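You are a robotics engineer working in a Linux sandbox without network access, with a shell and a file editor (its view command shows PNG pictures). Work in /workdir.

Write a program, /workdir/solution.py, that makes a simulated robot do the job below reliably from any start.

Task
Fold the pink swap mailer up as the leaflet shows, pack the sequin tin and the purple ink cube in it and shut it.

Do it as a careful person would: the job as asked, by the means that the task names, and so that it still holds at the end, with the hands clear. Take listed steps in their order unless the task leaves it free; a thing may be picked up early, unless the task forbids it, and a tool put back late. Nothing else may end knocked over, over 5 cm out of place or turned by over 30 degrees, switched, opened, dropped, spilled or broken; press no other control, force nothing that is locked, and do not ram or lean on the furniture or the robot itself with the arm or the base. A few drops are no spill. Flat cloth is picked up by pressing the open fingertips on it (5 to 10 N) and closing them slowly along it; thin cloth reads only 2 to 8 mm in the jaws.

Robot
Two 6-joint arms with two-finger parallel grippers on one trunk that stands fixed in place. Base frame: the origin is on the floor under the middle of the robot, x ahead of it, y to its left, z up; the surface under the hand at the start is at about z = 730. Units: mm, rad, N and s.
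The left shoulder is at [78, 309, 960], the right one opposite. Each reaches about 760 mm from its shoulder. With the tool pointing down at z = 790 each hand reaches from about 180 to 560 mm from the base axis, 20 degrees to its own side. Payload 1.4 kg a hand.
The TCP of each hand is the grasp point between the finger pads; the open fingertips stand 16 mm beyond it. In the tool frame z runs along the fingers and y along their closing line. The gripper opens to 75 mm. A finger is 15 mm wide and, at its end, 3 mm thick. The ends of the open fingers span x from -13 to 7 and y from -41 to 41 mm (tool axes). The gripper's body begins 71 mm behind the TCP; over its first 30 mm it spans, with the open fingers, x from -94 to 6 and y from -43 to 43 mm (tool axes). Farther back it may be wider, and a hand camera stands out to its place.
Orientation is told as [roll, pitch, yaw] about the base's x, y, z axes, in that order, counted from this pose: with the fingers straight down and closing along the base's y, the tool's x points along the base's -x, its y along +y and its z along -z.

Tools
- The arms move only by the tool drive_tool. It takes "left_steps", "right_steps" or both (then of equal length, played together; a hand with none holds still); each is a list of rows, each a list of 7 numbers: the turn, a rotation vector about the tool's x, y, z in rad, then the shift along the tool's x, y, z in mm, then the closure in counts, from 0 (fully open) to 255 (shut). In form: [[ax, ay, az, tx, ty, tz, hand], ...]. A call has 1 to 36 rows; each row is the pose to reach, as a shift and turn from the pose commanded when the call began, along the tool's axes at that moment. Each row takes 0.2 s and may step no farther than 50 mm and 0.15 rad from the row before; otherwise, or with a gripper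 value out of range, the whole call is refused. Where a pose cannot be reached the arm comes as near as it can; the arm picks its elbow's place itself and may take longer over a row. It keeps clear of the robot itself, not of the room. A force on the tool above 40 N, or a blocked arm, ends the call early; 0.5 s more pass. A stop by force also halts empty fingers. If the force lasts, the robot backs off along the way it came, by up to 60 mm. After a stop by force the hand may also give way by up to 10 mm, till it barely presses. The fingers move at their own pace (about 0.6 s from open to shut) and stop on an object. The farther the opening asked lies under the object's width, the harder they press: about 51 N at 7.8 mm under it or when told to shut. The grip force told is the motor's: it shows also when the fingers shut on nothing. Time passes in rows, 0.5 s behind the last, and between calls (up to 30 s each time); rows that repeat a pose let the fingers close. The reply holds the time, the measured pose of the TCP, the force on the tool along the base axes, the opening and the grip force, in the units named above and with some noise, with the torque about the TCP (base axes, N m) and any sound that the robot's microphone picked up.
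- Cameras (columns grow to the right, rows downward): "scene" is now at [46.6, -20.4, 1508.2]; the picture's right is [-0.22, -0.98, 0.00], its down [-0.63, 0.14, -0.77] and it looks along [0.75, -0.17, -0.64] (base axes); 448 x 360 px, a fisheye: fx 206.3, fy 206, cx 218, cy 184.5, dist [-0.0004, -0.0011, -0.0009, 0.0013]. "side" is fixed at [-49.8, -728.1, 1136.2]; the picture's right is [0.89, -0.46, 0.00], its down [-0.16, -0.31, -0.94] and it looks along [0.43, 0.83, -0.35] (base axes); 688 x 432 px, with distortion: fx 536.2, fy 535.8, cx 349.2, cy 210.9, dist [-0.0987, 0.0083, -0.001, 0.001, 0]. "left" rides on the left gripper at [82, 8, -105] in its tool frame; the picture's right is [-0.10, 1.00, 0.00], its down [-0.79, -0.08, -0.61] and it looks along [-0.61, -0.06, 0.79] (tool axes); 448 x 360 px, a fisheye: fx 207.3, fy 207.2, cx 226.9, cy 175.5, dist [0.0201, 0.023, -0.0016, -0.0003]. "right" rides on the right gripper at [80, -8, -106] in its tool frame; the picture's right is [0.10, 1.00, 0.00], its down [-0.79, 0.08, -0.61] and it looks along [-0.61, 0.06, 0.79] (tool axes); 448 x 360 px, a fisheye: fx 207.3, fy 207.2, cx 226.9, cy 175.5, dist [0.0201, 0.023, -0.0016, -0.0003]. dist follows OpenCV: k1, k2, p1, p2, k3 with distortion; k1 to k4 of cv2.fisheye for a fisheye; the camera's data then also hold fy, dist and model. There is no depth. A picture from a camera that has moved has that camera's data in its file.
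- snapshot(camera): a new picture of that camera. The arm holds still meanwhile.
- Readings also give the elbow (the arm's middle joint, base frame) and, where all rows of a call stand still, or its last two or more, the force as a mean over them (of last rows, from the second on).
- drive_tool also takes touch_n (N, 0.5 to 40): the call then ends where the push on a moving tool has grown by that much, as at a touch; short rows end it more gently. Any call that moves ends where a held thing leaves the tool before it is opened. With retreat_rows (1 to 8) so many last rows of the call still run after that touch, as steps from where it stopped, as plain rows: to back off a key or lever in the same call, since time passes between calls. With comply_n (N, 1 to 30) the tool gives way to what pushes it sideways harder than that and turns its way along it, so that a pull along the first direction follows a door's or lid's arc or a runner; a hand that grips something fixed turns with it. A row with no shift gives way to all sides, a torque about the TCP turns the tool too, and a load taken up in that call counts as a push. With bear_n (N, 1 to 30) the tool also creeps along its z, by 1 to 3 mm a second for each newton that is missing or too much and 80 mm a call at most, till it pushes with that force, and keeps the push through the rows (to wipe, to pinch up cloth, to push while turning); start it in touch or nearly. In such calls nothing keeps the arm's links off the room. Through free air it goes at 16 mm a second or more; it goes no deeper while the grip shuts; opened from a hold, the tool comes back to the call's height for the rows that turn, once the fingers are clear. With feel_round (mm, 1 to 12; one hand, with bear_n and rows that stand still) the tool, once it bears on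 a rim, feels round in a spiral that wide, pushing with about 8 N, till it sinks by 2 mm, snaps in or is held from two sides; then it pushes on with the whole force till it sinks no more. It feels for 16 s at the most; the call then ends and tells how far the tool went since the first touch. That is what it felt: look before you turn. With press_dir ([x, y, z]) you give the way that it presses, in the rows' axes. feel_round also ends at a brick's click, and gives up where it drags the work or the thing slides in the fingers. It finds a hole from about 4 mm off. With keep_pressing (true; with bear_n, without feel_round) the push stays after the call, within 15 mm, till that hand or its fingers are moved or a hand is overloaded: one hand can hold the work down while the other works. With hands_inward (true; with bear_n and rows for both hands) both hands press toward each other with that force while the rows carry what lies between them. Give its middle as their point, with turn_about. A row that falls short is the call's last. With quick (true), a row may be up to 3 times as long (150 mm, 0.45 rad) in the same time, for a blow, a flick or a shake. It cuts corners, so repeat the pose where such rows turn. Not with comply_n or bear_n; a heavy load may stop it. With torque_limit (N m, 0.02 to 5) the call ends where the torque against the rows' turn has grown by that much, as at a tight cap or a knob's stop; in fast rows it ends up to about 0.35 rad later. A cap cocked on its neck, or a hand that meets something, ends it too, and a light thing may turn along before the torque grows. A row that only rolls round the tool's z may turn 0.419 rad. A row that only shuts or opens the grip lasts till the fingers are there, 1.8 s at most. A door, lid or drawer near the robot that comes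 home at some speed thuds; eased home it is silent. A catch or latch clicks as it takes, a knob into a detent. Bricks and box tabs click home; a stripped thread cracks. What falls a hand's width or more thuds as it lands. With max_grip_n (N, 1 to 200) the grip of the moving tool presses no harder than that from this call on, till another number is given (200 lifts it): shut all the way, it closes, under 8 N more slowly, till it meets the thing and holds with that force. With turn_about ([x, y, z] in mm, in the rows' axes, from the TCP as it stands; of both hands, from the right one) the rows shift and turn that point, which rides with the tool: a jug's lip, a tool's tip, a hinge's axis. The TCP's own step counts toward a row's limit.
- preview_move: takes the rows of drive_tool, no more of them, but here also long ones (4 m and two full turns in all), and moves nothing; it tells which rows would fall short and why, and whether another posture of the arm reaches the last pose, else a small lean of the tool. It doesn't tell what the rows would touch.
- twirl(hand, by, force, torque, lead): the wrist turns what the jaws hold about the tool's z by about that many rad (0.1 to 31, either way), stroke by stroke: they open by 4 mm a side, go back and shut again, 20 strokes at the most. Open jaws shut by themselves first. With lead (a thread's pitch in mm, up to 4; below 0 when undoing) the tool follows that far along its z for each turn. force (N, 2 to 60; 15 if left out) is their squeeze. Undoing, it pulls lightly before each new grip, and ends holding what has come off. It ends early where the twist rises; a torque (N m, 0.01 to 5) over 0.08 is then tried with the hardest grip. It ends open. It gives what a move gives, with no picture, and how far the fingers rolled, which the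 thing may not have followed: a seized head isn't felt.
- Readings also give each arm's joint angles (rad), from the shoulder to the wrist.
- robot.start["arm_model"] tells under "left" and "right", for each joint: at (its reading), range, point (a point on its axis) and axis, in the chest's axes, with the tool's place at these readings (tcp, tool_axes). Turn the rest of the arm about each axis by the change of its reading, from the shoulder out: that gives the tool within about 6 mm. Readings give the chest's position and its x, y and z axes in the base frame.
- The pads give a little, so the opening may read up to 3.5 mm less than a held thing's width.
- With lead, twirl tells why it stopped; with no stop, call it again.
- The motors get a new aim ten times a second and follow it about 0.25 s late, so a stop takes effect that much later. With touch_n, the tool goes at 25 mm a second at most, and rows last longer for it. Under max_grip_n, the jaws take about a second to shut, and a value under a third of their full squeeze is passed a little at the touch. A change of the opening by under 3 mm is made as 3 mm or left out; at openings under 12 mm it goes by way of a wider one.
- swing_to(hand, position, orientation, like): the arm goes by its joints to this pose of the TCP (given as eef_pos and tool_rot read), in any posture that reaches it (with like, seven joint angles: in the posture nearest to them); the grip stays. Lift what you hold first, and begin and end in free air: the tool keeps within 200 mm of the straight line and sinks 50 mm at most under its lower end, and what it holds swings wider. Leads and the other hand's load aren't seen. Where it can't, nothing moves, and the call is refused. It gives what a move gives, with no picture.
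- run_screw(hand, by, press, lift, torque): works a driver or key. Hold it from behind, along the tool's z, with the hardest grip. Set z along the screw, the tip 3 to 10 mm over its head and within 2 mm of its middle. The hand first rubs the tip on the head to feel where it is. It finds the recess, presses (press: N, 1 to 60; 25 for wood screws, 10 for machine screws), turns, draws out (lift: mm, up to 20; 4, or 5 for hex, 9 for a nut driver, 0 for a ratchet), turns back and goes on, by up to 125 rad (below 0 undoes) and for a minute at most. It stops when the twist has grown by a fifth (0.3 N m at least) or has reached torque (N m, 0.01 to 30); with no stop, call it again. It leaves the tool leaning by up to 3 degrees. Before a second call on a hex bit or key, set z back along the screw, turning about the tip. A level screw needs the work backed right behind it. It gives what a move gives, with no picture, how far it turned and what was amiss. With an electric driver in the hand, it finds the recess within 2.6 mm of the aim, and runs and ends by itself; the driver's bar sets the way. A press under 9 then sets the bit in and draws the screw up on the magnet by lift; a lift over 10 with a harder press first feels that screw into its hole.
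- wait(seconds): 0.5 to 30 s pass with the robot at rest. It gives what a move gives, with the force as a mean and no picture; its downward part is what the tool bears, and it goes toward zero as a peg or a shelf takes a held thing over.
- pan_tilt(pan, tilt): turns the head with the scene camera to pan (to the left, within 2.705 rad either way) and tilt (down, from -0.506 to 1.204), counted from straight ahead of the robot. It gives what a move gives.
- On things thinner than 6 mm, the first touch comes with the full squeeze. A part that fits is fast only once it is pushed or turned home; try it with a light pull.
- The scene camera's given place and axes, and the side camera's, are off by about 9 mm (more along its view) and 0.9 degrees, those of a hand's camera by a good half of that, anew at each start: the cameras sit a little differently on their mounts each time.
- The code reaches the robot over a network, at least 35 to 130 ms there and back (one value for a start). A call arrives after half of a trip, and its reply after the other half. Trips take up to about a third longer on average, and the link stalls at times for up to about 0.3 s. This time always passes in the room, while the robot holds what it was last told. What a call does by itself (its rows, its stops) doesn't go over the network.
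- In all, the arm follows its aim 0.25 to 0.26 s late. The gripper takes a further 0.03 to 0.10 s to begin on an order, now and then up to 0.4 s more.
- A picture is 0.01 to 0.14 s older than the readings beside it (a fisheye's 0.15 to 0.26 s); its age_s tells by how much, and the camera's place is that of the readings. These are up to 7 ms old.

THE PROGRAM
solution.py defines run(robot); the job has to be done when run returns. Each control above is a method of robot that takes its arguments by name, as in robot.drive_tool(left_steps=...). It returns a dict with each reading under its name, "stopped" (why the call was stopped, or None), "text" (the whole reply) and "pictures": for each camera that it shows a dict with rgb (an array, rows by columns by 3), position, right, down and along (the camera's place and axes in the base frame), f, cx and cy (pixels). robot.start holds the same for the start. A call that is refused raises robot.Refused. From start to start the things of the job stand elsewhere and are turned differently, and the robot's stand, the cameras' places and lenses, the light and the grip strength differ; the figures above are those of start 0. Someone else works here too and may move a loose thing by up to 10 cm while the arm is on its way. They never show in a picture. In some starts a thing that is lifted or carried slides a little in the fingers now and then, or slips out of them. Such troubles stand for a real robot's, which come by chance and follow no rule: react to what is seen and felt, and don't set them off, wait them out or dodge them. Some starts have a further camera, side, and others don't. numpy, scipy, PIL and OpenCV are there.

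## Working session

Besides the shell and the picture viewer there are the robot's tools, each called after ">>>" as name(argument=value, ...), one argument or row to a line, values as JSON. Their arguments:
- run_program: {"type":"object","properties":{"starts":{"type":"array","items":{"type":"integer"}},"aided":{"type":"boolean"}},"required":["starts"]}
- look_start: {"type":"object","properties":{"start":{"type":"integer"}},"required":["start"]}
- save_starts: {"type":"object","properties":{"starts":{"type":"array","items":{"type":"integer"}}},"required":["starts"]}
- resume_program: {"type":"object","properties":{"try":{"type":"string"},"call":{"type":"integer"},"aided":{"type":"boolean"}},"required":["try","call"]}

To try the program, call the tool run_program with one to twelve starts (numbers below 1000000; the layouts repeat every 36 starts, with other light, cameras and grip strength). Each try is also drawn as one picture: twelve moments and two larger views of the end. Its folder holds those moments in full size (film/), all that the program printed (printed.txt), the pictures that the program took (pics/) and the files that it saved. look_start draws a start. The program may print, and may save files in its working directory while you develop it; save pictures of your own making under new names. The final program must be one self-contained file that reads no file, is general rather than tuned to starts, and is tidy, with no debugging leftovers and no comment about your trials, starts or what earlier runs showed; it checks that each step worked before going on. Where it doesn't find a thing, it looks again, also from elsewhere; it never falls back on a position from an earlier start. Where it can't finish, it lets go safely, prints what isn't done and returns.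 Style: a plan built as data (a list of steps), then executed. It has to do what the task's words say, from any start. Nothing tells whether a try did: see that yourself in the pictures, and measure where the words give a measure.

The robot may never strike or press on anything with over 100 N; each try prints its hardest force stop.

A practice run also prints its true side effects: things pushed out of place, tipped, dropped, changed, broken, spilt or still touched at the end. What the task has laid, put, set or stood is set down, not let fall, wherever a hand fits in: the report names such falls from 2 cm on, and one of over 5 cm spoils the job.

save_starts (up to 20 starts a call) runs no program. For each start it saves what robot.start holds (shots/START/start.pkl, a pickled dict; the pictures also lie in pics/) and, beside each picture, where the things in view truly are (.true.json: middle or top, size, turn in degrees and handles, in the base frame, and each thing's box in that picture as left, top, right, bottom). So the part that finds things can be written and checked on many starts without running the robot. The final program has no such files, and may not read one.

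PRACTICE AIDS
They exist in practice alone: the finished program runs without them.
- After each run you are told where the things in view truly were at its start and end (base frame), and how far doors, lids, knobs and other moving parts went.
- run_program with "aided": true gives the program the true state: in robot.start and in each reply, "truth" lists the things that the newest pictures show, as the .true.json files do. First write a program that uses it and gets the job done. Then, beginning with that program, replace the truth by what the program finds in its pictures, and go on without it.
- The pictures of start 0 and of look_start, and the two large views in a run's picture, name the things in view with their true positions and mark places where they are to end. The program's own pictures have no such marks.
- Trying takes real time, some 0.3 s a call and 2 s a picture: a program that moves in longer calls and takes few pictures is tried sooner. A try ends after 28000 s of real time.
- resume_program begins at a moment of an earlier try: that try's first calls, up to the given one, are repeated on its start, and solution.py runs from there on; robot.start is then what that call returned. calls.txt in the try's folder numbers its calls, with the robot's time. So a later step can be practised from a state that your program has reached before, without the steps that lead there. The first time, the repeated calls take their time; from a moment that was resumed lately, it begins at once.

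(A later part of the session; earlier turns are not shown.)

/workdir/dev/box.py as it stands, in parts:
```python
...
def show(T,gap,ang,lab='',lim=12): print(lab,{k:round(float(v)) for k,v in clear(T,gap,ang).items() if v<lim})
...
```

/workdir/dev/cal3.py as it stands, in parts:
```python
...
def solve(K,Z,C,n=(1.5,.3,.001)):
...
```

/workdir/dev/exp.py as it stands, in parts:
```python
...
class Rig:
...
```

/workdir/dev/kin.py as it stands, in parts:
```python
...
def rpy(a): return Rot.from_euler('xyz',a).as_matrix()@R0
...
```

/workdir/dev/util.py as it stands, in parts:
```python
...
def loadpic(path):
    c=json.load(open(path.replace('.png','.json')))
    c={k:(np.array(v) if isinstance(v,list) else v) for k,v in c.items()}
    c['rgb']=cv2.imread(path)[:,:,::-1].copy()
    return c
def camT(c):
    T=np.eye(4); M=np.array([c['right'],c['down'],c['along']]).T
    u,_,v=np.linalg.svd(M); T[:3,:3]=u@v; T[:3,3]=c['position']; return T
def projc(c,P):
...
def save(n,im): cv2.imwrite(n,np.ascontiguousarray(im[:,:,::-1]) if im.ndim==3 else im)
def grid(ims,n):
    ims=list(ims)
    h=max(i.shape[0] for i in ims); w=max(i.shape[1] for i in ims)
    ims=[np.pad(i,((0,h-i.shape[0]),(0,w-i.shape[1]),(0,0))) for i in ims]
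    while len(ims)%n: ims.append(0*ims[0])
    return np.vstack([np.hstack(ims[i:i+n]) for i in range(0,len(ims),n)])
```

View /tmp/a.jpg

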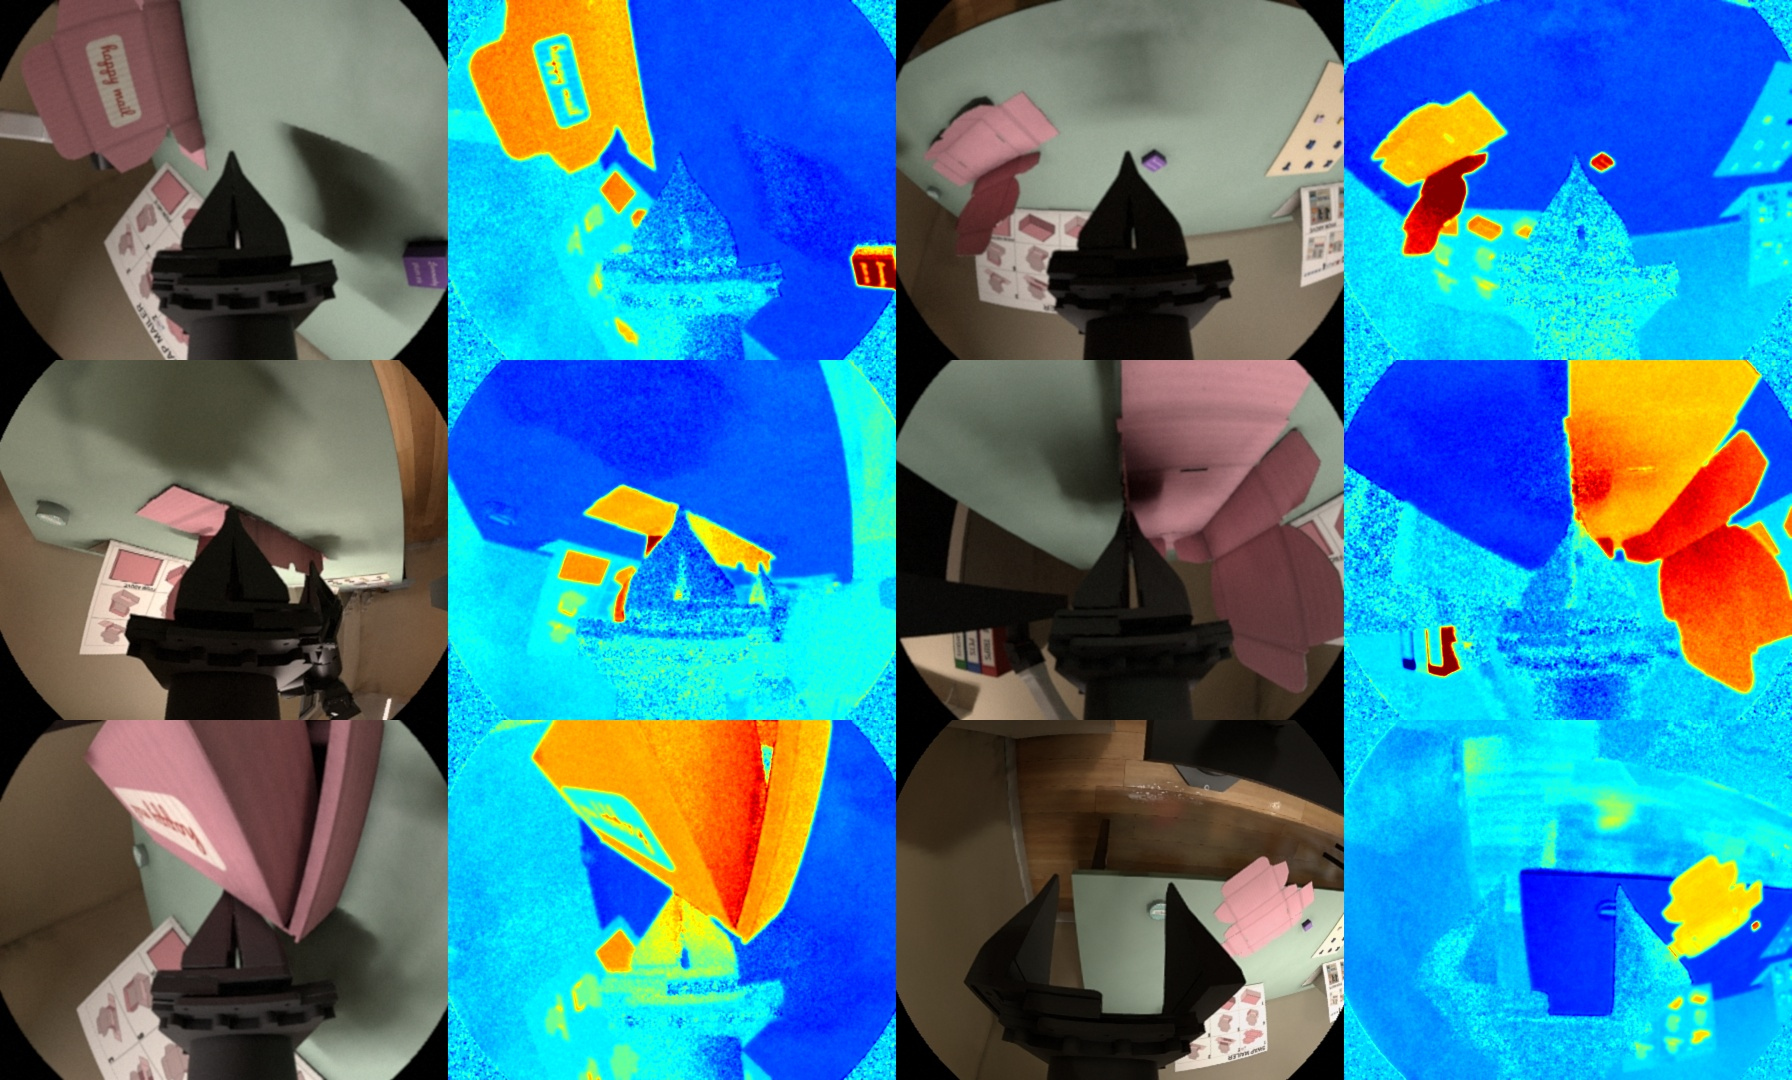

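```bash
mkdir -p /workdir/src && cd /workdir/src && cat > 10_base.py <<'E'
"""Folds a flat mailer into a box, packs a tin and an ink cube in it and shuts it.

The arms are soft and their readings are off, so one running estimate (Belief) holds the errors
of both arms and of the head camera together with the mailer's place and its 17 crease angles,
and every picture refines it. The job itself is the list PLAN at the end of this file.

Lengths are in mm, forces in N, joint angles in rad and all other angles in degrees. The mailer's
own frame lies under the middle of its base: x to its right, y to its back (the lid's side), z up.
"""
import itertools
from collections import namedtuple
from functools import lru_cache

import cv2
import numpy as np
from scipy.optimize import least_squares
from scipy.spatial.transform import Rotation

HANDS = ("left", "right")
SIDE = {"left": -1, "right": 1}
TABLE = 730.0
X, Y, Z = np.eye(3)


class Trouble(Exception):
    """A step cannot go on as it was meant to."""


# ---------------------------------------------------------------- geometry

def pose(place=(0, 0, 0), axes=np.eye(3)):
    T = np.eye(4)
    T[:3, :3], T[:3, 3] = axes, place
    return T


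def inv(T):
    return pose(-T[:3, :3].T @ T[:3, 3], T[:3, :3].T)


def apply(T, points):
    return np.asarray(points, float) @ T[:3, :3].T + T[:3, 3]


def spin(vector):
    return cv2.Rodrigues(np.asarray(vector, float))[0]


def turn(axis, degrees):
    return spin(axis * np.radians(degrees))


def rotvec(R):
    return Rotation.from_matrix(R).as_rotvec()


def blend(A, B, t):
    axes = spin(t * rotvec(B[:3, :3] @ A[:3, :3].T)) @ A[:3, :3]
    return pose(A[:3, 3] + t * (B[:3, 3] - A[:3, 3]), axes)


def on_table(x, y, yaw=0):
    return pose((x, y, TABLE), turn(Z, yaw))


def cs(degrees):
    return np.array([np.cos(np.radians(degrees)), np.sin(np.radians(degrees))])


def wrap(degrees, period=360):
    return (degrees + period / 2) % period - period / 2


def norm(v):
    return np.linalg.norm(v, axis=-1)


def unit(v):
    return v / (norm(v)[..., None] + 1e-12)


E
cat > 20_arm.py <<'E'
# ---------------------------------------------------------------- the arms

SHOULDER = {"left": np.array([60., 300, 960]), "right": np.array([60., -300, 960])}
LINKS = np.array([(0, 0, 0), (20, 0, 0), (0, 0, 264), (-60, 0, 245), (0, 0, 74), (0, 0, 0), (44, 0, 166.)])
AXES = np.array([Z, Y, Y, Y, X, Z, 0 * Z])
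LIMITS = np.array([(-2.5, 2.5), (-1.536, 2.059), (.035, 3.054), (-1.536, 1.536), (-1.536, 1.536), (-2.059, 2.059)])
MID_POSTURE = np.array([0, .7, 1.4, .7, 0, 0, 0])
STIFFNESS = np.array([80, 80, 80, 10, 10, 10]) * 1000.  # of the joints, N mm per rad
NO_ERROR = np.zeros((7, 8))  # for each joint and the tool: a turn, a shift, a gain and a sag
TIP = np.array([1.25, 0, 16])  # middle of the fingers' end, in the tool frame

# Balls (x, y, z, radius) that cover the arm, by the index of the frame that carries them.
BALLS = {index: np.array(balls, float) for index, balls in {
    6: [(1, 0, 10, 7), (-6, 0, -14, 13), (-20, 0, -45, 24), (-6, 32, -78, 10), (-6, -32, -78, 10),
        (-86, 33, -78, 11), (-86, -33, -78, 11), (-44, 0, -85, 32), (-44, 0, -120, 33), (-44, 0, -155, 33),
        (10, 0, -120, 10), (35, 0, -120, 7), (60, 0, -120, 7), (88, 0, -118, 20)],
    3: [(-3, 12, 9, 39), (-3, -12, 9, 39), (-72, 12, 55, 22), (-72, -12, 55, 22), (-72, 12, 89, 22),
        (-72, -12, 89, 22), (-35, 0, 57, 31)],
    2: [(-48, 0, 196, 34), (-46, 0, 145, 34), (-34, 0, 87, 40), (-8, 0, 31, 36)],
    1: [(0, 0, z, 38) for z in (60, 110, 160, 210, 264)]}.items()}
RADII = np.concatenate([balls[:, 3] for balls in BALLS.values()])
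BEHIND_PALM = slice(7, None)


def arm_frames(hand, q, error=NO_ERROR):
    """The frames of the six joints and of the tool."""
    q = np.append(q, 0)
    bend = q - MID_POSTURE
    angles = q + error[:, 6] * bend + error[:, 7] * bend ** 2 / 2
    T, frames = pose(SHOULDER[hand]), []
    for link, axis, angle, e in zip(LINKS, AXES, angles, error):
        T = T @ pose(link + e[3:6], spin(e[:3]) @ spin(axis * angle))
        frames.append(T)
    return frames


def joints_for(hand, T):
    """The joint angles that read as tool pose T, and how far they are from the nearest limit."""
    R = T[:3, :3]
    wrist = T[:3, 3] - R @ LINKS[6] - SHOULDER[hand]
    swing = np.arctan2(wrist[1], wrist[0])
    out, across, up = spin(-swing * Z) @ R
    pitch = np.arctan2(out[2], up[2]) % (2 * np.pi)
    r = np.hypot(*wrist[:2]) - LINKS[1, 0] - LINKS[4, 2] * np.sin(pitch)
    z = wrist[2] - LINKS[4, 2] * np.cos(pitch)
    upper, fore = norm(LINKS[2:4])
    cosine = (r * r + z * z - upper ** 2 - fore ** 2) / (2 * upper * fore)
    bend = np.arccos(np.clip(cosine, -1, 1))
    lift = np.arctan2(r, z) - np.arctan2(fore * np.sin(bend), upper + fore * np.cos(bend))
    elbow = bend + np.arctan2(-LINKS[3, 0], LINKS[3, 2])
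    q = np.array([swing, lift, elbow, pitch - lift - elbow, -np.arcsin(np.clip(across[2], -1, 1)),
                  np.arctan2(across[0], across[1])])
    return q, min(*(q - LIMITS[:, 0]), *(LIMITS[:, 1] - q), bend - .2 - max(cosine - 1, 0))


def levers(frames, point):
    """How the point moves with each joint (6 x 3)."""
    F = np.array(frames[:6])
    return np.cross(np.einsum("jab,jb->ja", F[:, :3, :3], AXES[:6]), point - F[:, :3, 3])


def error_jacobian(frames, q):
    """How the tool turns and shifts with each of the arm's errors (6 x 56)."""
    J = np.zeros((6, 7, 8))
    for j, (F, bend) in enumerate(zip(frames, np.append(q, 0) - MID_POSTURE)):
        before = frames[j - 1][:3, :3] if j else np.eye(3)
        axis, reach = F[:3, :3] @ AXES[j], frames[-1][:3, 3] - F[:3, 3]
        J[:3, j, :3], J[3:, j, :3], J[3:, j, 3:6] = before, np.cross(before.T, reach).T, before
        J[:, j, 6:] = np.outer(np.r_[axis, np.cross(axis, reach)], [bend, bend ** 2 / 2])
    return J.reshape(6, -1)


def error_spread():
    spread = np.tile([.0067] * 3 + [.9] * 3 + [.008, .0055], (7, 1))
    spread[:, :3] = np.hypot(spread[:, :3], AXES * np.radians([1.5, 2, 2, 4, 4, 5, 0])[:, None])
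    spread[0, 3:6], spread[6, :3], spread[6, 3:6] = 8, .01, 3
    return spread.ravel()


def arm_balls(frames):
    return np.vstack([apply(frames[index], balls[:, :3]) for index, balls in BALLS.items()])


def gap_between(a, b):
    return (norm(a[:, None] - b) - RADII - RADII[:, None]).min()


def gap_to_pedestal(balls):
    beyond = balls[:, ::2] - (164, 865)
    return (norm(np.maximum(beyond, 0)) + np.minimum(beyond.max(1), 0) - RADII).min()


@lru_cache(None)
def gripper_parts(gap):
    """Points on the two fingers and on the palm, in the tool frame."""
    finger = np.array([(x, min(gap / 2 + y, max(43, gap / 2 + 12)), 16 - back)
                       for back in (0, 6, 12, 20, 28, 38, 48, 58, 68, 78)
                       for x in np.linspace(-4 - .95 * back, 6.5, 2 + back // 12)
                       for y in (0, np.interp(back, (0, 28, 68, 87), (2.4, 7.5, 24, 28)))])
    palm = np.array([(x, y, z) for x in np.linspace(-94, 8, 8) for y in np.linspace(-46, 46, 8) for z in (-66, -88)])
    return finger, finger * (1, -1, 1), palm


E
cat > 30_card.py <<'E'
# ---------------------------------------------------------------- the mailer

Panel = namedtuple("Panel", "name parent hinge outline")


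def cut_panels():
    """The panels as they lie in the flat blank, each after the one that it hangs on."""
    def mirrored(points):
        return [(-x, y) for x, y in points[::-1]]

    middle = [("base", None, (0, 0), [(80.8, -51), (80.8, 51)]),
              ("front", "base", (0, -51), [(4.5, -89), (10.3, -95), (11, -98.7), (78.5, -98.7), (78.5, -51)]),
              ("back", "base", (0, 51), [(78.5, 51), (78.5, 99)]),
              ("lid", "back", (0, 99), [(72.3, 99), (72.3, 198.5)]),
              ("tuck", "lid", (0, 198.5), [(67.8, 198.5), (67.8, 218), (65.2, 227.9), (58, 236.5), (46, 240.4)])]
    panels = [Panel(name, parent, hinge, half + mirrored(half)) for name, parent, hinge, half in middle]
    ear = [(78.5, 53), (121, 53), (124.4, 57), (124.4, 82), (100, 96), (78.5, 97.5)]
    wing = [(72.3, 101), (85.3, 106), (93, 113.1), (99.6, 121.7), (105.3, 130.8), (111.6, 143), (111.6, 180),
            (72.3, 193.5)]
    inner = [(133.7, -48.7), (179, -45.8), (179, -11), (181.5, -8), (181.5, 8), (179, 11), (179, 45.8), (133.7, 48.7)]
    for side, sign in SIDE.items():
        for name, parent, hinge, outline in (
                ("front ear", "front", 78.5, [(x, -y) for x, y in ear[::-1]]),
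                ("back ear", "back", 78.5, ear),
                ("wing", "lid", 72.3, wing),
                ("outer", "base", 80.8, [(80.8, -52.3), (128.8, -52.3), (128.8, 52.3), (80.8, 52.3)]),
                ("top", side + " outer", 128.8, [(128.8, -49), (133.7, -49), (133.7, 49), (128.8, 49)]),
                ("inner", side + " top", 133.7, inner)):
            panels.append(Panel(f"{side} {name}", parent, (sign * hinge, 0), outline if sign > 0 else mirrored(outline)))
    return panels


class Card:
    """The shape of the mailer: where its panels, faces and edges are for given crease angles."""

    def __init__(self):
        panels = cut_panels()
        self.names = [panel.name for panel in panels]
        self.parents = [0] + [self.names.index(panel.parent) for panel in panels[1:]]
        self.hinges = np.array([(*panel.hinge, 0) for panel in panels], float)
        self.axes = np.cross(unit(self.hinges), Z)
        self.moves_with = np.eye(len(panels))
        self.labels = np.full((1000, 1000), -1, np.int16)
        self.sides = np.tile([0, 0, 1e3], (len(panels), 12, 1))
        self.rims, marks = [], []
        for k, panel in enumerate(panels):
            self.moves_with[k] = np.maximum(self.moves_with[k], self.moves_with[self.parents[k]])
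            outline = np.array(panel.outline, float)
            cv2.fillPoly(self.labels, [np.int32(np.round(2 * outline + 500))], k)
            hull = cv2.convexHull(np.float32(outline))[:, 0]
            outward = unit(np.roll(hull, -1, 0) - hull)[:, ::-1] * (1, -1)
            self.sides[k, :len(hull)] = np.c_[outward, (outward * hull).sum(1)]
            rim = []
            for a, b in zip(outline, np.roll(outline, -1, 0)):
                rim += [(*p, 0) for p in np.linspace(a, b, int(norm(b - a) / 15) + 2)[:-1]]
                count = int(norm(b - a) / 6)
                marks += [(k, *(a + (b - a) * (i + .5) / count), 0, *unit(b - a), 0) for i in range(count)]
            self.rims.append(np.array(rim))
        marks = np.array(marks)
        owner, parents = marks[:, 0].astype(int), np.array(self.parents)
        beside = self.label_at(marks[:, 1:4] + 1.5 * np.cross(marks[:, 4:], Z))
        keep = (beside <= 0) | (parents[beside] != owner)
        self.owner, self.marks, self.along = owner[keep], marks[keep, 1:4], marks[keep, 4:]
        self.on_crease = (beside == parents[owner])[keep]

    def label_at(self, flat):
        cell = np.clip(np.nan_to_num(2 * flat[..., :2] + 500.5), 0, 999).astype(int)
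        return self.labels[cell[..., 1], cell[..., 0]]

    def frames(self, box, angles):
        """For each panel, the motion from the flat blank to the base frame."""
        frames = [box @ pose(.75 * Z)]
        for parent, hinge, axis, angle in zip(self.parents[1:], self.hinges[1:], self.axes[1:], angles):
            R = turn(axis, angle)
            frames.append(frames[parent] @ pose(hinge - R @ hinge, R))
        return np.array(frames)

    @staticmethod
    def flatten(frames, points):
        return (points - frames[:, None, :3, 3]) @ frames[:, :3, :3]

    def distances(self, frames, points):
        """From each panel to each point."""
        flat = self.flatten(frames, points)
        beside = (flat[..., :2] @ self.sides[..., :2].transpose(0, 2, 1) - self.sides[:, None, :, 2]).max(2)
        return np.hypot(np.maximum(beside, 0), flat[..., 2])

    def hides(self, frames, points, eye):
        flat, eye = self.flatten(frames, points), self.flatten(frames, eye[None])
        share = flat[..., 2] / (flat[..., 2] - eye[..., 2] + 1e-9)
        hit = self.label_at(flat + share[..., None] * (eye - flat)) == np.arange(len(frames))[:, None]
        return (hit & (share > 0) & (share < 1) & (abs(flat[..., 2]) > .9)).any(0)


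CARD = Card()
CREASES = CARD.names[1:]


E
cat > 40_view.py <<'E'
# ---------------------------------------------------------------- pictures

Edges = namedtuple("Edges", "panel point pixel normal outer")


def sample(image, pixels):
    pixels = np.float32(pixels)
    return cv2.remap(image, pixels[..., 0], pixels[..., 1], cv2.INTER_LINEAR)


class View:
    """One picture from a fisheye camera. T is where that camera is believed to have been."""

    def __init__(self, name, data, q=None):
        self.name, self.q, self.rgb = name, q, data["rgb"]
        self.focal, self.centre = np.array([data["f"], data["fy"]]), np.array([data["cx"], data["cy"]])
        self.lens = np.r_[np.asarray(data["dist"])[::-1], 1]
        axes = Rotation.from_matrix(np.column_stack([data["right"], data["down"], data["along"]])).as_matrix()
        self.T = self.told = pose(data["position"], axes)
        self.smooth = cv2.GaussianBlur(np.float32(self.rgb), (0, 0), .7)
        red, green, blue = cv2.split(self.smooth)
        self.layers = cv2.merge([red, .6 * red + .4 * blue - green])
        red, green, blue = cv2.split(np.log(self.smooth + 12))
        self.pink = np.clip((np.minimum(.6 * red + .4 * blue - green, blue - green + .25) - .05) / .1, -1, 1)
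        rows, columns = np.indices(red.shape)
        inside = np.hypot(columns - self.centre[0], rows - self.centre[1]) < 1.08 * self.focal[0]
        self.known = np.float32(inside & (self.smooth.max(2) > 22))

    def project(self, points, T=None):
        local = apply(inv(self.T if T is None else T), points)
        angle = np.minimum(np.arctan2(norm(local[..., :2]), local[..., 2]), 2)
        return self.centre + self.focal * unit(local[..., :2]) * (angle * np.polyval(self.lens, angle ** 2))[..., None]

    def hide_arm(self, frames, gap, own):
        """Marks the pixels that an arm covers as telling nothing."""
        for part in gripper_parts(round(gap)):
            points = apply(frames[-1], part)
            if apply(inv(self.T), points)[:, 2].min() > 0:
                hull = cv2.convexHull(np.int32(self.project(points)))
                cv2.fillPoly(self.known, [hull], 0)
                cv2.polylines(self.known, [hull], True, 0, 3 if own else 5)
        if not own:
            balls = arm_balls(frames)[BEHIND_PALM]
            for ball, pixel, radius in zip(apply(inv(self.T), balls), self.project(balls), RADII[BEHIND_PALM]):
                size = self.focal[0] * (radius + 8) / norm(ball)
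                if ball[2] > 0:
                    cv2.circle(self.known, (int(pixel[0]), int(pixel[1])), int(size), 0, -1)

    def silhouette(self, frames):
        mask = np.zeros(self.pink.shape, np.uint8)
        pixels = np.int32(16 * self.project(np.vstack([apply(F, rim) for F, rim in zip(frames, CARD.rims)])))
        for rim in np.split(pixels, np.cumsum([len(rim) for rim in CARD.rims])[:-1]):
            if norm(rim / 16 - self.centre).min() < 1.2 * self.focal[0]:
                cv2.fillPoly(mask, [rim], 255, shift=4)
        return mask

    def edges(self, frames, angles, mask):
        """The points on the card's rims and bent creases that this picture should show."""
        F, eye = frames[CARD.owner], self.T[:3, 3]
        point = np.einsum("nab,nb->na", F[:, :3, :3], CARD.marks) + F[:, :3, 3]
        point += .5 * F[:, :3, 2] * np.sign(((eye - point) * F[:, :3, 2]).sum(1))[:, None]
        pixel = self.project(point)
        along = self.project(point + np.einsum("nab,nb->na", F[:, :3, :3], CARD.along)) - pixel
        normal = unit(along)[:, ::-1] * (1, -1)
        flanks = pixel[:, None] + np.array([-2.5, 2.5])[:, None] * normal[:, None]
        card = sample(mask, flanks) > 127
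        keep = (card.any(1) & (sample(self.known, flanks).min(1) > .9) & ~CARD.hides(frames, point, eye)
                & ~(CARD.on_crease & (abs(angles[CARD.owner - 1]) < 30)))
        normal[~card[:, 0]] *= -1
        return Edges(CARD.owner[keep], point[keep], pixel[keep], normal[keep], ~card.all(1)[keep])

    def seek(self, edges, reach):
        """For each edge point: how far off the edge shows within its reach (pixels), and how plainly (0 to 1)."""
        reach = np.broadcast_to(reach, len(edges.pixel))[:, None]
        steps = np.arange(-np.ceil(reach.max()) - 2, np.ceil(reach.max()) + 2.1, .5)
        spots = edges.pixel[:, None] + steps[:, None] * edges.normal[:, None]
        values, pink, known = sample(self.layers, spots), sample(self.pink, spots), sample(self.known, spots)
        drop = values[:, 1:-5] - values[:, 5:-1]
        inner = abs(drop[..., 0]) / (values[:, 3:-3, 0].mean(1, keepdims=True) + 20) / .2
        outer = drop[..., 1] / (values[:, :-6, 0] + 20) / .1 * (pink[:, :-6] > -.3) * (pink[:, 6:] < .8)
        strength = np.where(edges.outer[:, None], outer, inner) * (known[:, :-6] * known[:, 6:] > .9)
        before, here, after = strength[:, :-2], strength[:, 1:-1], strength[:, 2:]
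        offset = steps[4:-4] + np.clip(.25 * (after - before) / (2 * here - before - after + 1e-6), -.25, .25)
        plain = np.minimum(here, 1) * (here >= before) * (here >= after) * (abs(offset) <= reach)
        best = np.arange(len(plain)), (plain * (1 - .5 * (offset / reach) ** 2)).argmax(1)
        return offset[best], plain[best]

    def likeness(self, frames, angles):
        """How well the mailer in that shape explains this picture."""
        mask = self.silhouette(frames)
        pixels_per_mm = self.focal[0] / max(norm(frames[0, :3, 3] - self.T[:3, 3]), 170)
        score = float((self.pink * self.known)[mask > 0].sum()) / (40 * pixels_per_mm)
        edges = self.edges(frames, angles, mask)
        if len(edges.pixel):
            offset, plain = self.seek(edges, 3)
            score += pixels_per_mm * (plain * (1 - offset ** 2 / 14) - .35).sum()
        return score

    def slopes(self, points, normals):
        """How far each point's picture moves along its normal for a shift along x, y and z."""
        moved = self.project(points[:, None] + .1 * np.eye(3)) - self.project(points)[:, None]
        return 10 * (moved * normals[:, None]).sum(2)


def camera_mount(view, mount, gap):
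    """Where a hand camera truly sits, from the outline of its own open fingers."""
    marks = []
    for sign in (1, -1):
        marks += [(6.5, sign * (gap / 2 + np.interp(z, (-52, -12, 16), (24.6, 7.7, 2.5))), z, 0, sign, .17 + .23 * (z < -12))
                  for z in np.r_[np.linspace(13, -9, 8), np.linspace(-18, -44, 8)]]
        marks += [(-4 - .95 * (16 - z), sign * gap / 2, z, 0, -sign, 0) for z in np.linspace(13, 2, 8)]
        marks += [(6.5, sign * (gap / 2 + y), 16, 0, 0, 1) for y in (.8, 1, 1.2, 1.4)]
    points, outward = np.hsplit(np.array(marks), 2)
    along = np.where(outward[:, 2:] == 0, (.95, 0, 1), np.cross(X, outward))
    grey, shift = cv2.GaussianBlur(np.float32(view.rgb).mean(2), (0, 0), .5), np.zeros(3)
    for stage, reach in enumerate((9, 5, 10, 3, 3)):
        T = pose(shift) @ mount
        pixel = view.project(points, T)
        normal = unit(view.project(points + .1 * along, T) - pixel)[:, ::-1] * (1, -1)
        normal *= np.sign(((view.project(points + .1 * outward, T) - pixel) * normal).sum(1))[:, None]
        steps = np.arange(-reach - 2, reach + 2.01, .25)
        values = sample(grey, pixel[:, None] + steps[:, None] * normal[:, None])
        rise = (values[:, 12:-4] - values[:, 4:-12]) * (values[:, :-16] < 90)
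        near = abs(np.arange(rise.shape[1]) - rise.argmax(1)[:, None]) < 8
        weight = np.maximum(rise - .6 * rise.max(1, keepdims=True), 0) * near + 1e-9
        found = pixel + (weight @ steps[8:-8] / weight.sum(1))[:, None] * normal
        use = (rise.max(1) > 15) & ((outward[:, 2] < 1) | (stage > 1))
        shift = least_squares(lambda s: np.r_[((view.project(points, pose(s) @ mount) - found) * normal).sum(1)[use], s / 8],
                              shift, loss="soft_l1", f_scale=.5).x
    return pose(shift) @ mount


E
cat > 50_belief.py <<'E'
# ---------------------------------------------------------------- the running estimate

PLACE, TILT, ANGLES = slice(0, 3), slice(3, 6), slice(6, 23)
ERRORS = {"left": slice(23, 79), "right": slice(79, 135), "scene": slice(135, 141)}
SLOT = {name: ANGLES.start + k for k, name in enumerate(CREASES)}
SHAKE = np.array([.0008] * 3 + [.8] * 3)  # of a camera, from one picture to the next


class Belief:
    """A Kalman filter over the mailer's place (x, y, yaw), lift and tilt, its creases, and the robot's errors."""

    def __init__(self):
        spread = np.r_[np.ones(23), error_spread(), error_spread(), [.016] * 3, [10] * 3]
        self.x, self.P = np.zeros(len(spread)), np.diag(spread ** 2)
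        self.mount = {}

    def __getitem__(self, crease):
        return self.x[SLOT[crease]]

    def error(self, hand):
        return self.x[ERRORS[hand]].reshape(NO_ERROR.shape)

    def panels(self, x=None):
        x = self.x if x is None else x
        lift, *tilt = x[TILT]
        return CARD.frames(on_table(*x[PLACE]) @ pose(lift * Z, spin(np.radians([*tilt, 0]))), x[ANGLES])

    def doubt(self, slots, spread, value=None):
        """Forgets what was known about these numbers, but for a value and its spread."""
        slots = np.atleast_1d(np.arange(len(self.x))[slots])
        self.P[slots], self.P[:, slots] = 0, 0
        self.P[slots, slots] = np.square(spread)
        if value is not None:
            self.x[slots] = value

    def aim(self, view):
        """Sets the view's camera pose. Returns its pivot and how it turns and shifts with the errors."""
        if view.name == "scene":
            error = self.x[ERRORS["scene"]]
            view.T = pose(view.told[:3, 3] + error[3:], spin(error[:3]) @ view.told[:3, :3])
            return view.T[:3, 3], np.eye(6)
        frames = arm_frames(view.name, view.q, self.error(view.name))
        view.T = frames[-1] @ self.mount[view.name]
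        return frames[-1][:3, 3], error_jacobian(frames, view.q)

    def likeness(self, views, x=None):
        x = self.x if x is None else x
        frames = self.panels(x)
        return sum(view.likeness(frames, x[ANGLES]) for view in views)

    def scan(self, views, slot, values):
        """Tries the values for one number and keeps the one that fits the pictures best."""
        scores = []
        for value in values:
            x = self.x.copy()
            x[slot] = value
            scores.append(self.likeness(views, x) - .03 * abs(value - self.x[slot]))
        self.x[slot] = values[int(np.argmax(scores))]

    def measure(self, view, shake, reach):
        """The edges' offsets in one picture, how they change with the state and the shake, and the share found."""
        pivot, by_error = self.aim(view)
        view.T = pose(pivot + shake[3:], spin(shake[:3])) @ pose(-pivot) @ view.T
        frames = self.panels()
        edges = view.edges(frames, self.x[ANGLES], view.silhouette(frames))
        if len(edges.pixel) < 5:
            return None
        slope = view.slopes(edges.point, edges.normal)
        axes = np.einsum("kab,kb->ka", frames[:, :3, :3], CARD.axes)
        hinges = np.einsum("kab,kb->ka", frames[:, :3, :3], CARD.hinges) + frames[:, :3, 3]
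        moment = np.cross(edges.point[:, None] - hinges, slope[:, None]) * np.pi / 180
        by_shake = -np.c_[np.cross(edges.point - pivot, slope), slope]
        J = np.zeros((len(slope), len(self.x)))
        J[:, PLACE] = np.c_[slope[:, :2], moment[:, 0, 2]]
        J[:, TILT] = np.c_[slope[:, 2], moment[:, 0] @ frames[0, :3, :2]]
        J[:, ANGLES] = ((moment * axes).sum(2) * CARD.moves_with[edges.panel])[:, 1:]
        J[:, ERRORS[view.name]] = by_shake @ by_error
        reach = np.clip(2.5 * np.sqrt(((J @ self.P) * J).sum(1)) + 2, 2.5, reach)
        offset, plain = view.seek(edges, reach)
        weight = np.where(plain > .25, plain, 0) * np.where(edges.outer, 1, np.minimum(3 / reach, 1) ** 2)
        weight /= 1.5 + (slope ** 2).sum(1)
        return J, by_shake, offset, weight, reach, ((plain > .25) & (abs(offset) < 1.5))[edges.outer]

    def fit(self, views, reaches=(30, 24, 18, 12, 8, 5, 3, 2.5)):
        """Pulls the estimate onto the card's edges. Returns the share of its outline found, and the new covariance."""
        size, prior = len(self.x), self.x.copy()
        knowledge = np.diag(np.r_[np.zeros(size), np.tile(SHAKE ** -2, len(views))])
        knowledge[:size, :size] = np.linalg.inv(self.P)
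        change, normal, found = np.zeros(len(knowledge)), knowledge, []
        for reach in reaches:
            rows = []
            for k, view in enumerate(views):
                own = slice(size + 6 * k, size + 6 * k + 6)
                seen = self.measure(view, change[own], reach)
                if seen:
                    J = np.zeros((len(seen[0]), len(change)))
                    J[:, :size], J[:, own] = seen[:2]
                    rows.append((J, *seen[2:]))
            if not rows:
                break
            J, offset, weight, reach, found = (np.concatenate(column) for column in zip(*rows))
            step = np.zeros(len(change))
            for slack in (1, 3, 5):
                trust = weight / (1 + ((offset - J @ step) / np.maximum(reach / slack, .7)) ** 2)
                normal = knowledge + J.T @ (trust[:, None] * J)
                step = np.linalg.solve(normal, J.T @ (trust * offset) - knowledge @ change)
            change += step
            self.x = prior + change[:size]
        for view in views:
            self.aim(view)
        return np.sum(found) / max(len(found), 30), np.linalg.inv(normal)[:size, :size]


E
cd /workdir && cat > dev/build.sh <<'E'
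#!/bin/sh
cd /workdir && cat src/[0-9]*.py > dev/main.py && python3 -m pyflakes dev/main.py 2>/dev/null; python3 -c "import ast;ast.parse(open('/workdir/dev/main.py').read())"
E
chmod +x dev/build.sh && dev/build.sh && cat > dev/viz.py <<'E'
import os; os.environ['OPENBLAS_NUM_THREADS']='1'
from main import *
from util import save,grid,loadpic,truth
np.set_printoptions(precision=1,suppress=True,linewidth=200)
def overlay(b,v,lab='',k=1):
    b.aim(v); F=b.panels(); e=v.edges(F,b.x[ANGLES],v.silhouette(F)); im=np.uint8(255*(v.rgb/255.)**.75)
    im[...,2]=np.where(v.known>0,im[...,2],np.maximum(im[...,2],110))
    A=np.array([[-k,0,447*k],[0,-k,359*k]],float)
    if v.name=='scene': c=v.project(F[0,:3,3]+[0,0,30]); A=np.array([[2.6,0,224-2.6*c[0]],[0,2.6,180-2.6*c[1]]])*k
    im=cv2.warpAffine(im,A,(int(448*k),int(360*k)),flags=cv2.INTER_CUBIC)
    if len(e.pixel):
      off,pl=v.seek(e,3)
      for p,o,s in zip(e.pixel@A[:,:2].T+A[:,2],off,pl): cv2.circle(im,tuple(np.int32(p*16).tolist()),14,(0,255,0) if s>.25 and abs(o)<1.5 else (0,0,255),-1,cv2.LINE_AA,4)
    cv2.putText(im,lab,(4,16),0,.5,(255,255,0),2); return im
E
cat > /tmp/t.py <<'E'
import sys,pickle,time; sys.path.insert(0,'/workdir/dev')
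from viz import *
import exp
def read(r,h): return pose(r[h+'_eef_pos'],exp.rpy(r[h+'_tool_rot']))
for st in (2,8):
    s,m,log,sc=pickle.load(open(f'runs/005_start{st}/log.pkl','rb')); b=Belief()
    b.doubt(PLACE,[.01]*3,[*m['centre'][:2],m['yaw']]); b.doubt(TILT,[.1,.05,.05]); b.doubt(ANGLES,.05); ims=[]
    for h in HANDS:
        L=[l for l in log if l[0]==h]; V=[View(h,l[3],joints_for(h,read(l[2],h))[0]) for l in L]
        print('fk',abs(arm_frames(h,V[3].q)[-1]-read(L[3][2],h)).max())
        Ms=np.array([camera_mount(v,inv(read(l[2],h))@v.told,l[2][h+'_finger_gap']) for v,l in zip(V,L)]); b.mount[h]=Ms[0].copy(); b.mount[h][:3,3]=np.median(Ms[:,:3,3],0); print(b.mount[h][:3,3],Ms[:,:3,3].std(0))
        o=[]; t=time.time()
        for v,l in zip(V,L):
            b.aim(v); F=arm_frames(h,v.q,b.error(h)); v.hide_arm(F,l[2][h+'_finger_gap'],True)
            sh,b.P=b.fit([v]); o.append((round(sh,2),round(norm(arm_frames(h,v.q,b.error(h))[-1][:3,3]-F[-1][:3,3]),1)))
        print(st,h,' '.join(f'{a}/{c}' for a,c in o),round(time.time()-t,1)); ims+=[overlay(b,v) for v in V[::11]]
    pickle.dump(b,open(f'/tmp/b{st}.pkl','wb'))
save('/tmp/a.jpg',grid(ims,3))
E
python3 /tmp/t.py
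```

```text
fk 1.1368683772161603e-13
[  86.9    8.7 -117.3] [2.1 0.2 2.3]Traceback (most recent call last):
  File "/tmp/t.py", line 15, in <module>
    sh,b.P=b.fit([v]); o.append((round(sh,2),round(norm(arm_frames(h,v.q,b.error(h))[-1][:3,3]-F[-1][:3,3]),1)))
           ~~~~~^^^^^
  File "/workdir/dev/main.py", line 508, in fit
    seen = self.measure(view, change[own], reach)
  File "/workdir/dev/main.py", line 490, in measure
    J[:, ANGLES] = ((moment * axes).sum(2) * CARD.moves_with[edges.panel])[:, 1:]
    ~^^^^^^^^^^^
ValueError: could not broadcast input array from shape (155,16) into shape (155,17)
```

```bash
cd /workdir && sed -i 's/slice(6, 23)/slice(6, 22)/; s/slice(23, 79), "right": slice(79, 135), "scene": slice(135, 141)/slice(22, 78), "right": slice(78, 134), "scene": slice(134, 140)/; s/np.ones(23)/np.ones(ANGLES.stop)/' src/50_belief.py && sed -i 's/its 17 crease/its 16 crease/' src/10_base.py && dev/build.sh && python3 /tmp/t.py && python3 -c "
import sys; sys.path.insert(0,'dev')
from exp import *
for st in (2,8):
  R=Rig(None,st); print([R.M[h][:3,3] for h in H])"
```

```text
fk 1.1368683772161603e-13
[  86.9    8.7 -117.3] [2.1 0.2 2.3]
2 left 0.98/6.3 1.0/6.9 1.0/2.5 1.0/2.1 1.0/1.2 1.0/1.3 1.0/0.7 1.0/0.4 1.0/0.5 1.0/1.1 1.0/0.2 1.0/1.2 0.98/0.2 1.0/1.3 0.99/0.6 0.99/0.2 1.0/0.4 1.0/0.2 0.46/0.9 0.99/0.2 1.0/0.3 0.97/0.3 1.0/0.1 1.0/0.3 1.0/0.5 1.0/0.3 1.0/0.3 1.0/0.0 1.0/0.2 1.0/0.4 1.1
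fk 1.1368683772161603e-13
[  86.3   -7.9 -111.6] [3.1 0.4 3.8]
2 right 0.99/16.7 1.0/4.7 1.0/3.4 0.97/3.3 0.99/4.0 0.95/1.9 1.0/2.3 1.0/2.0 0.98/0.5 0.96/0.7 1.0/1.1 1.0/0.4 0.9/1.0 1.0/0.6 0.96/0.2 1.0/0.3 1.0/0.4 1.0/0.8 1.0/0.4 1.0/0.3 1.0/0.3 1.0/0.2 1.0/0.2 1.0/0.1 1.0/0.3 0.97/0.6 1.0/0.1 1.0/0.1 1.0/0.1 1.0/0.2 1.1
fk 1.1368683772161603e-13
[  87.5    4.5 -116.4] [3.2 0.2 4.1]
8 left 1.0/23.5 0.98/14.1 0.93/6.1 1.0/2.9 0.97/1.9 1.0/1.4 1.0/3.8 1.0/0.5 1.0/1.0 1.0/0.5 0.98/1.0 1.0/0.1 1.0/1.7 1.0/0.7 1.0/0.8 0.97/0.9 0.99/0.3 1.0/0.4 1.0/0.1 0.93/0.8 1.0/0.2 0.99/0.2 0.98/0.3 0.99/0.2 0.99/0.4 1.0/0.1 1.0/0.2 0.95/0.2 1.0/0.1 1.0/0.3 1.0
fk 1.1368683772161603e-13
[  82.6  -11.  -118.6] [3.2 0.5 4.3]
8 right 0.98/15.4 1.0/11.9 1.0/1.2 1.0/2.5 0.98/1.4 1.0/1.2 0.99/0.4 1.0/1.4 1.0/0.9 1.0/0.4 1.0/0.8 1.0/0.2 0.99/0.3 1.0/0.5 1.0/0.0 0.94/0.3 1.0/0.5 1.0/0.1 0.97/0.3 1.0/0.3 1.0/0.1 1.0/0.3 1.0/0.6 1.0/0.2 1.0/0.1 1.0/0.0 1.0/0.3 1.0/0.2 1.0/0.3 1.0/0.2 1.1
[array([  82.56,    8.47, -112.54]), array([  80.08,   -7.31, -104.21])]
[array([  81.62,    4.7 , -109.15]), array([  75.98,   -9.51, -109.91])]
```

```bash
cd /workdir && cat > /tmp/t2.py <<'E'
import sys,pickle,time; sys.path.insert(0,'/workdir/dev')
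from viz import *
import exp
def read(r,h): return pose(r[h+'_eef_pos'],exp.rpy(r[h+'_tool_rot']))
for st in (2,8):
    s,m,log,sc=pickle.load(open(f'runs/005_start{st}/log.pkl','rb')); s=pickle.load(open(f'shots/{st}/start.pkl','rb'))
    for h in HANDS:
        L=[(h,0,s,s['pictures'][h])]+[l for l in log if l[0]==h]; o={}
        for l in L:
            v=View(h,l[3]); g=l[2][h+'_finger_gap']; o.setdefault(round(g/5)*5,[]).append(camera_mount(v,inv(read(l[2],h))@v.told,g)[:3,3])
        print(st,h,[(g,len(x),np.median(x,0),np.std(x,0)[2].round(1)) for g,x in o.items()])
E
python3 /tmp/t2.py | sed 's/array//g; s/np.float64//g'
```

```text
2 left [(75, 11, ([  82.6,    8.5, -112.7]), (0.1)), (0, 20, ([  87.2,    8.7, -117.6]), (0.7))]
2 right [(75, 11, ([  80.1,   -7.2, -104.6]), (0.2)), (0, 20, ([  86.5,   -8. , -111.7]), (1.7))]
8 left [(75, 11, ([  81.6,    4.6, -109.5]), (0.2)), (0, 20, ([  87.9,    4.5, -117.1]), (2.9))]
8 right [(75, 11, ([  76.3,  -10. , -109.9]), (0.2)), (0, 20, ([  82.9,  -11. , -118.9]), (1.3))]
```

```bash
cd /workdir && cat > dev/olddata.py <<'E'
import sys,pickle,glob,re,os
from viz import *
import exp
def read(r,h): return pose(r[h+'_eef_pos'],exp.rpy(r[h+'_tool_rot']))
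SH={'FW':'front','BW':'back','L':'lid','TF':'tuck'}
for s in ('left','right'): SH.update({s[0].upper()+k:s+' '+v for k,v in dict(FE='front ear',BE='back ear',LW='wing',OW='outer',WT='top',IW='inner').items()})
def data(runs):
    A={k:0 for k in CREASES}
    for r in runs:
        d=f'/workdir/runs/{r:03d}_start8/'; pics=sorted(glob.glob(d+'pics/*png')); calls=[int(l.split()[0]) for l in open(d+'calls.txt') if 'snapshot' in l][-len(pics):]
        P=dict(zip(calls,pics))
        for l in open(d+'printed.txt'):
            m=re.match(r'(\d+) .*\(\[(.*)\], (.*), (\d+)\) (.*)',l)
            if not m: continue
            n=int(m[1]); now={SH[k]:int(v)+.5 for k,v in re.findall(r'(\w+)=(-?\d+)',m[5])}; A.update(now)
            if r>=53: A.update({k:89.4 for k in CREASES if 'ear' in k})
            rd=pickle.load(open(d+f'ck_{n}.pkl','rb'))[3]; ps=[]; k=n
            while k in P: ps.append(P[k]); k-=1
            yield r,n,[p for p in ps if 'side' not in p],rd,np.array([*map(float,m[2].split(',')[:2]),float(m[3])]),int(m[4]),dict(A),now
def views(b,ps,rd):
    q={h:joints_for(h,read(rd,h))[0] for h in HANDS}; V=[]
    for p in ps:
        n=p.split('_')[-1][:-4]; v=View(n,loadpic(p),q.get(n)); b.aim(v)
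        for h in HANDS: v.hide_arm(arm_frames(h,q[h],b.error(h)),rd[h+'_finger_gap'],h==n)
        V.append(v)
    return V
E
cat > /tmp/t.py <<'E'
import sys,time; sys.path.insert(0,'/workdir/dev')
from olddata import *
g=np.random.default_rng(0); ims=[]
for r,n,ps,rd,pl,tilt,A,now in data([48,49,52,53,54,56]):
    b=pickle.load(open('/tmp/b8.pkl','rb')); V=views(b,ps,rd); a=np.array([A[k] for k in CREASES])
    b.doubt(PLACE,[6,6,3],pl+g.normal(size=3)*[4,4,2]); b.doubt(TILT,[3,3,3] if tilt else [.3,.2,.2],0); b.doubt(ANGLES,4,a+g.normal(size=16)*3*(a!=0))
    t=time.time(); sh,P=b.fit(V); sd=np.sqrt(np.diag(P))
    bad={k:(round(b[k]-v),round(sd[SLOT[k]],1)) for k,v in now.items() if abs(b[k]-v)>max(2.5,3*sd[SLOT[k]])}
    print(r,n,len(V),tilt,round(sh,2),b.x[PLACE]-pl,str(bad).replace('np.float64','') if bad else '')
    if sh<.8 or norm(b.x[:2]-pl[:2])>2.5: ims+=[overlay(b,v,f'{r} {n}') for v in V]
save('/tmp/a.jpg',grid(ims[:12],4))
E
python3 /tmp/t.py
```

```text
48 104 1 0 0.57 [ 0.8 -7.9 -2. ] 
48 107 2 0 0.96 [ 2.5 -2.5  0.2] 
48 119 2 0 0.93 [-3.   0.3 -0.4] 
48 125 2 1 0.94 [-0.2  0.7 -0.4] 
48 128 1 1 0.96 [-0.4  1.3 -0.3] 
48 130 1 1 1.0 [ 0.4  0.3 -0.4] 
48 134 2 1 0.93 [-0.1  0.3 -0.4] 
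48 139 1 0 0.95 [-1.4  0.7  0.1] {'right front ear': (-6, (1.8))}
48 141 1 0 0.98 [-0.2 -1.3 -0. ] 
48 143 1 0 0.91 [-1.1  0.3 -0.5] 
48 145 1 0 0.99 [-1.1 -0.1 -0.4] {'right front ear': (6, (1.1))}
48 147 1 0 0.95 [-0.8  0.9 -0.1] 
48 150 2 1 0.94 [-1.5  0.5 -0. ] 
49 138 2 0 0.75 [-0.6 -0.3  0.2] 
49 141 2 0 0.68 [0.1 0.4 0.5] 
49 146 1 0 0.95 [-1.6  0.7 -0.5] {'right inner': (-11, (3.4))}
49 148 1 0 0.97 [ 0.  -0.3 -0.2] 
49 150 1 0 0.95 [-0.9  1.3 -0.1] 
49 152 1 0 0.99 [-0.7  1.2 -0.1] {'right outer': (4, (1.0))}
49 154 1 0 0.98 [-0.7  1.  -0. ] 
49 157 2 0 0.95 [-1.2  0.  -0.2] {'front': (3, (0.7))}
52 167 1 0 0.87 [-0.3  1.2 -0. ] 
52 170 1 0 0.84 [ 0.2 -3.1 -0.3] {'front': (3, (0.6))}
52 172 1 0 0.97 [-0.8 -1.4 -0.2] 
52 176 2 0 0.97 [-0.6  1.  -0.4] 
52 181 1 0 0.88 [ 3.7 -2.8 -0.2] 
52 183 1 2 0.95 [ 0.9 -0.8  0.1] {'left back ear': (-5, (1.4)), 'left front ear': (-5, (1.2))}
52 185 1 2 0.67 [0.6 2.3 0.1] 
52 187 1 2 0.73 [-0.   1.8  1.2] 
52 189 1 2 0.67 [-2.3  4.8  1.8] 
52 194 2 1 0.95 [-2.5 -1.7 -0.2] {'left back ear': (-3, (1.1))}
53 198 2 0 0.93 [-1.5  0.4  0.4] 
53 202 2 3 0.94 [-1.4 -1.5 -0.1] 
53 205 1 7 0.9 [-0.9  1.5 -0.2] 
53 209 2 0 0.96 [ 1.4 -0.5 -0.7] 
53 213 2 5 0.95 [-0.8 -0.4 -0.6] 
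53 216 1 5 0.94 [-0.5 -2.2  0.7] 
53 220 2 0 0.95 [-1.1 -0.7  0.4] 
53 226 2 27 0.46 [ 2.6 -1.1  3.3] {'back': (-7, (1.2)), 'front': (-12, (1.2))}
53 229 2 0 0.93 [-1.6  0.3 -0.6] 
54 234 1 0 0.96 [-0.4  0.2 -0.1] 
54 238 2 0 0.93 [-0.2  0.7 -0.1] 
54 241 2 0 0.88 [ 0.8 -0.6  0.1] 
54 244 2 0 0.89 [ 0.9 -0.6  0.3] 
54 247 2 0 0.75 [ 0.2 -1.  -0.2] 
54 250 2 0 0.86 [ 1.  -1.  -0.6] 
54 253 2 0 0.94 [ 0.3 -1.3 -0.1] 
54 256 2 0 0.92 [-1.4 -1.7  0.1] 
54 259 2 0 0.96 [ 0.7 -0.8 -0.1] 
54 262 2 0 0.93 [ 0.5 -0.8 -0.1] 
56 227 2 0 0.88 [-0.9 -1.3 -0.1] 
56 230 2 0 0.92 [-1.4  1.1  0.1] 
56 232 1 0 0.95 [ 0.2  1.1 -0.8] 
56 235 1 0 0.96 [-0.  -3.2 -0.2] 
```

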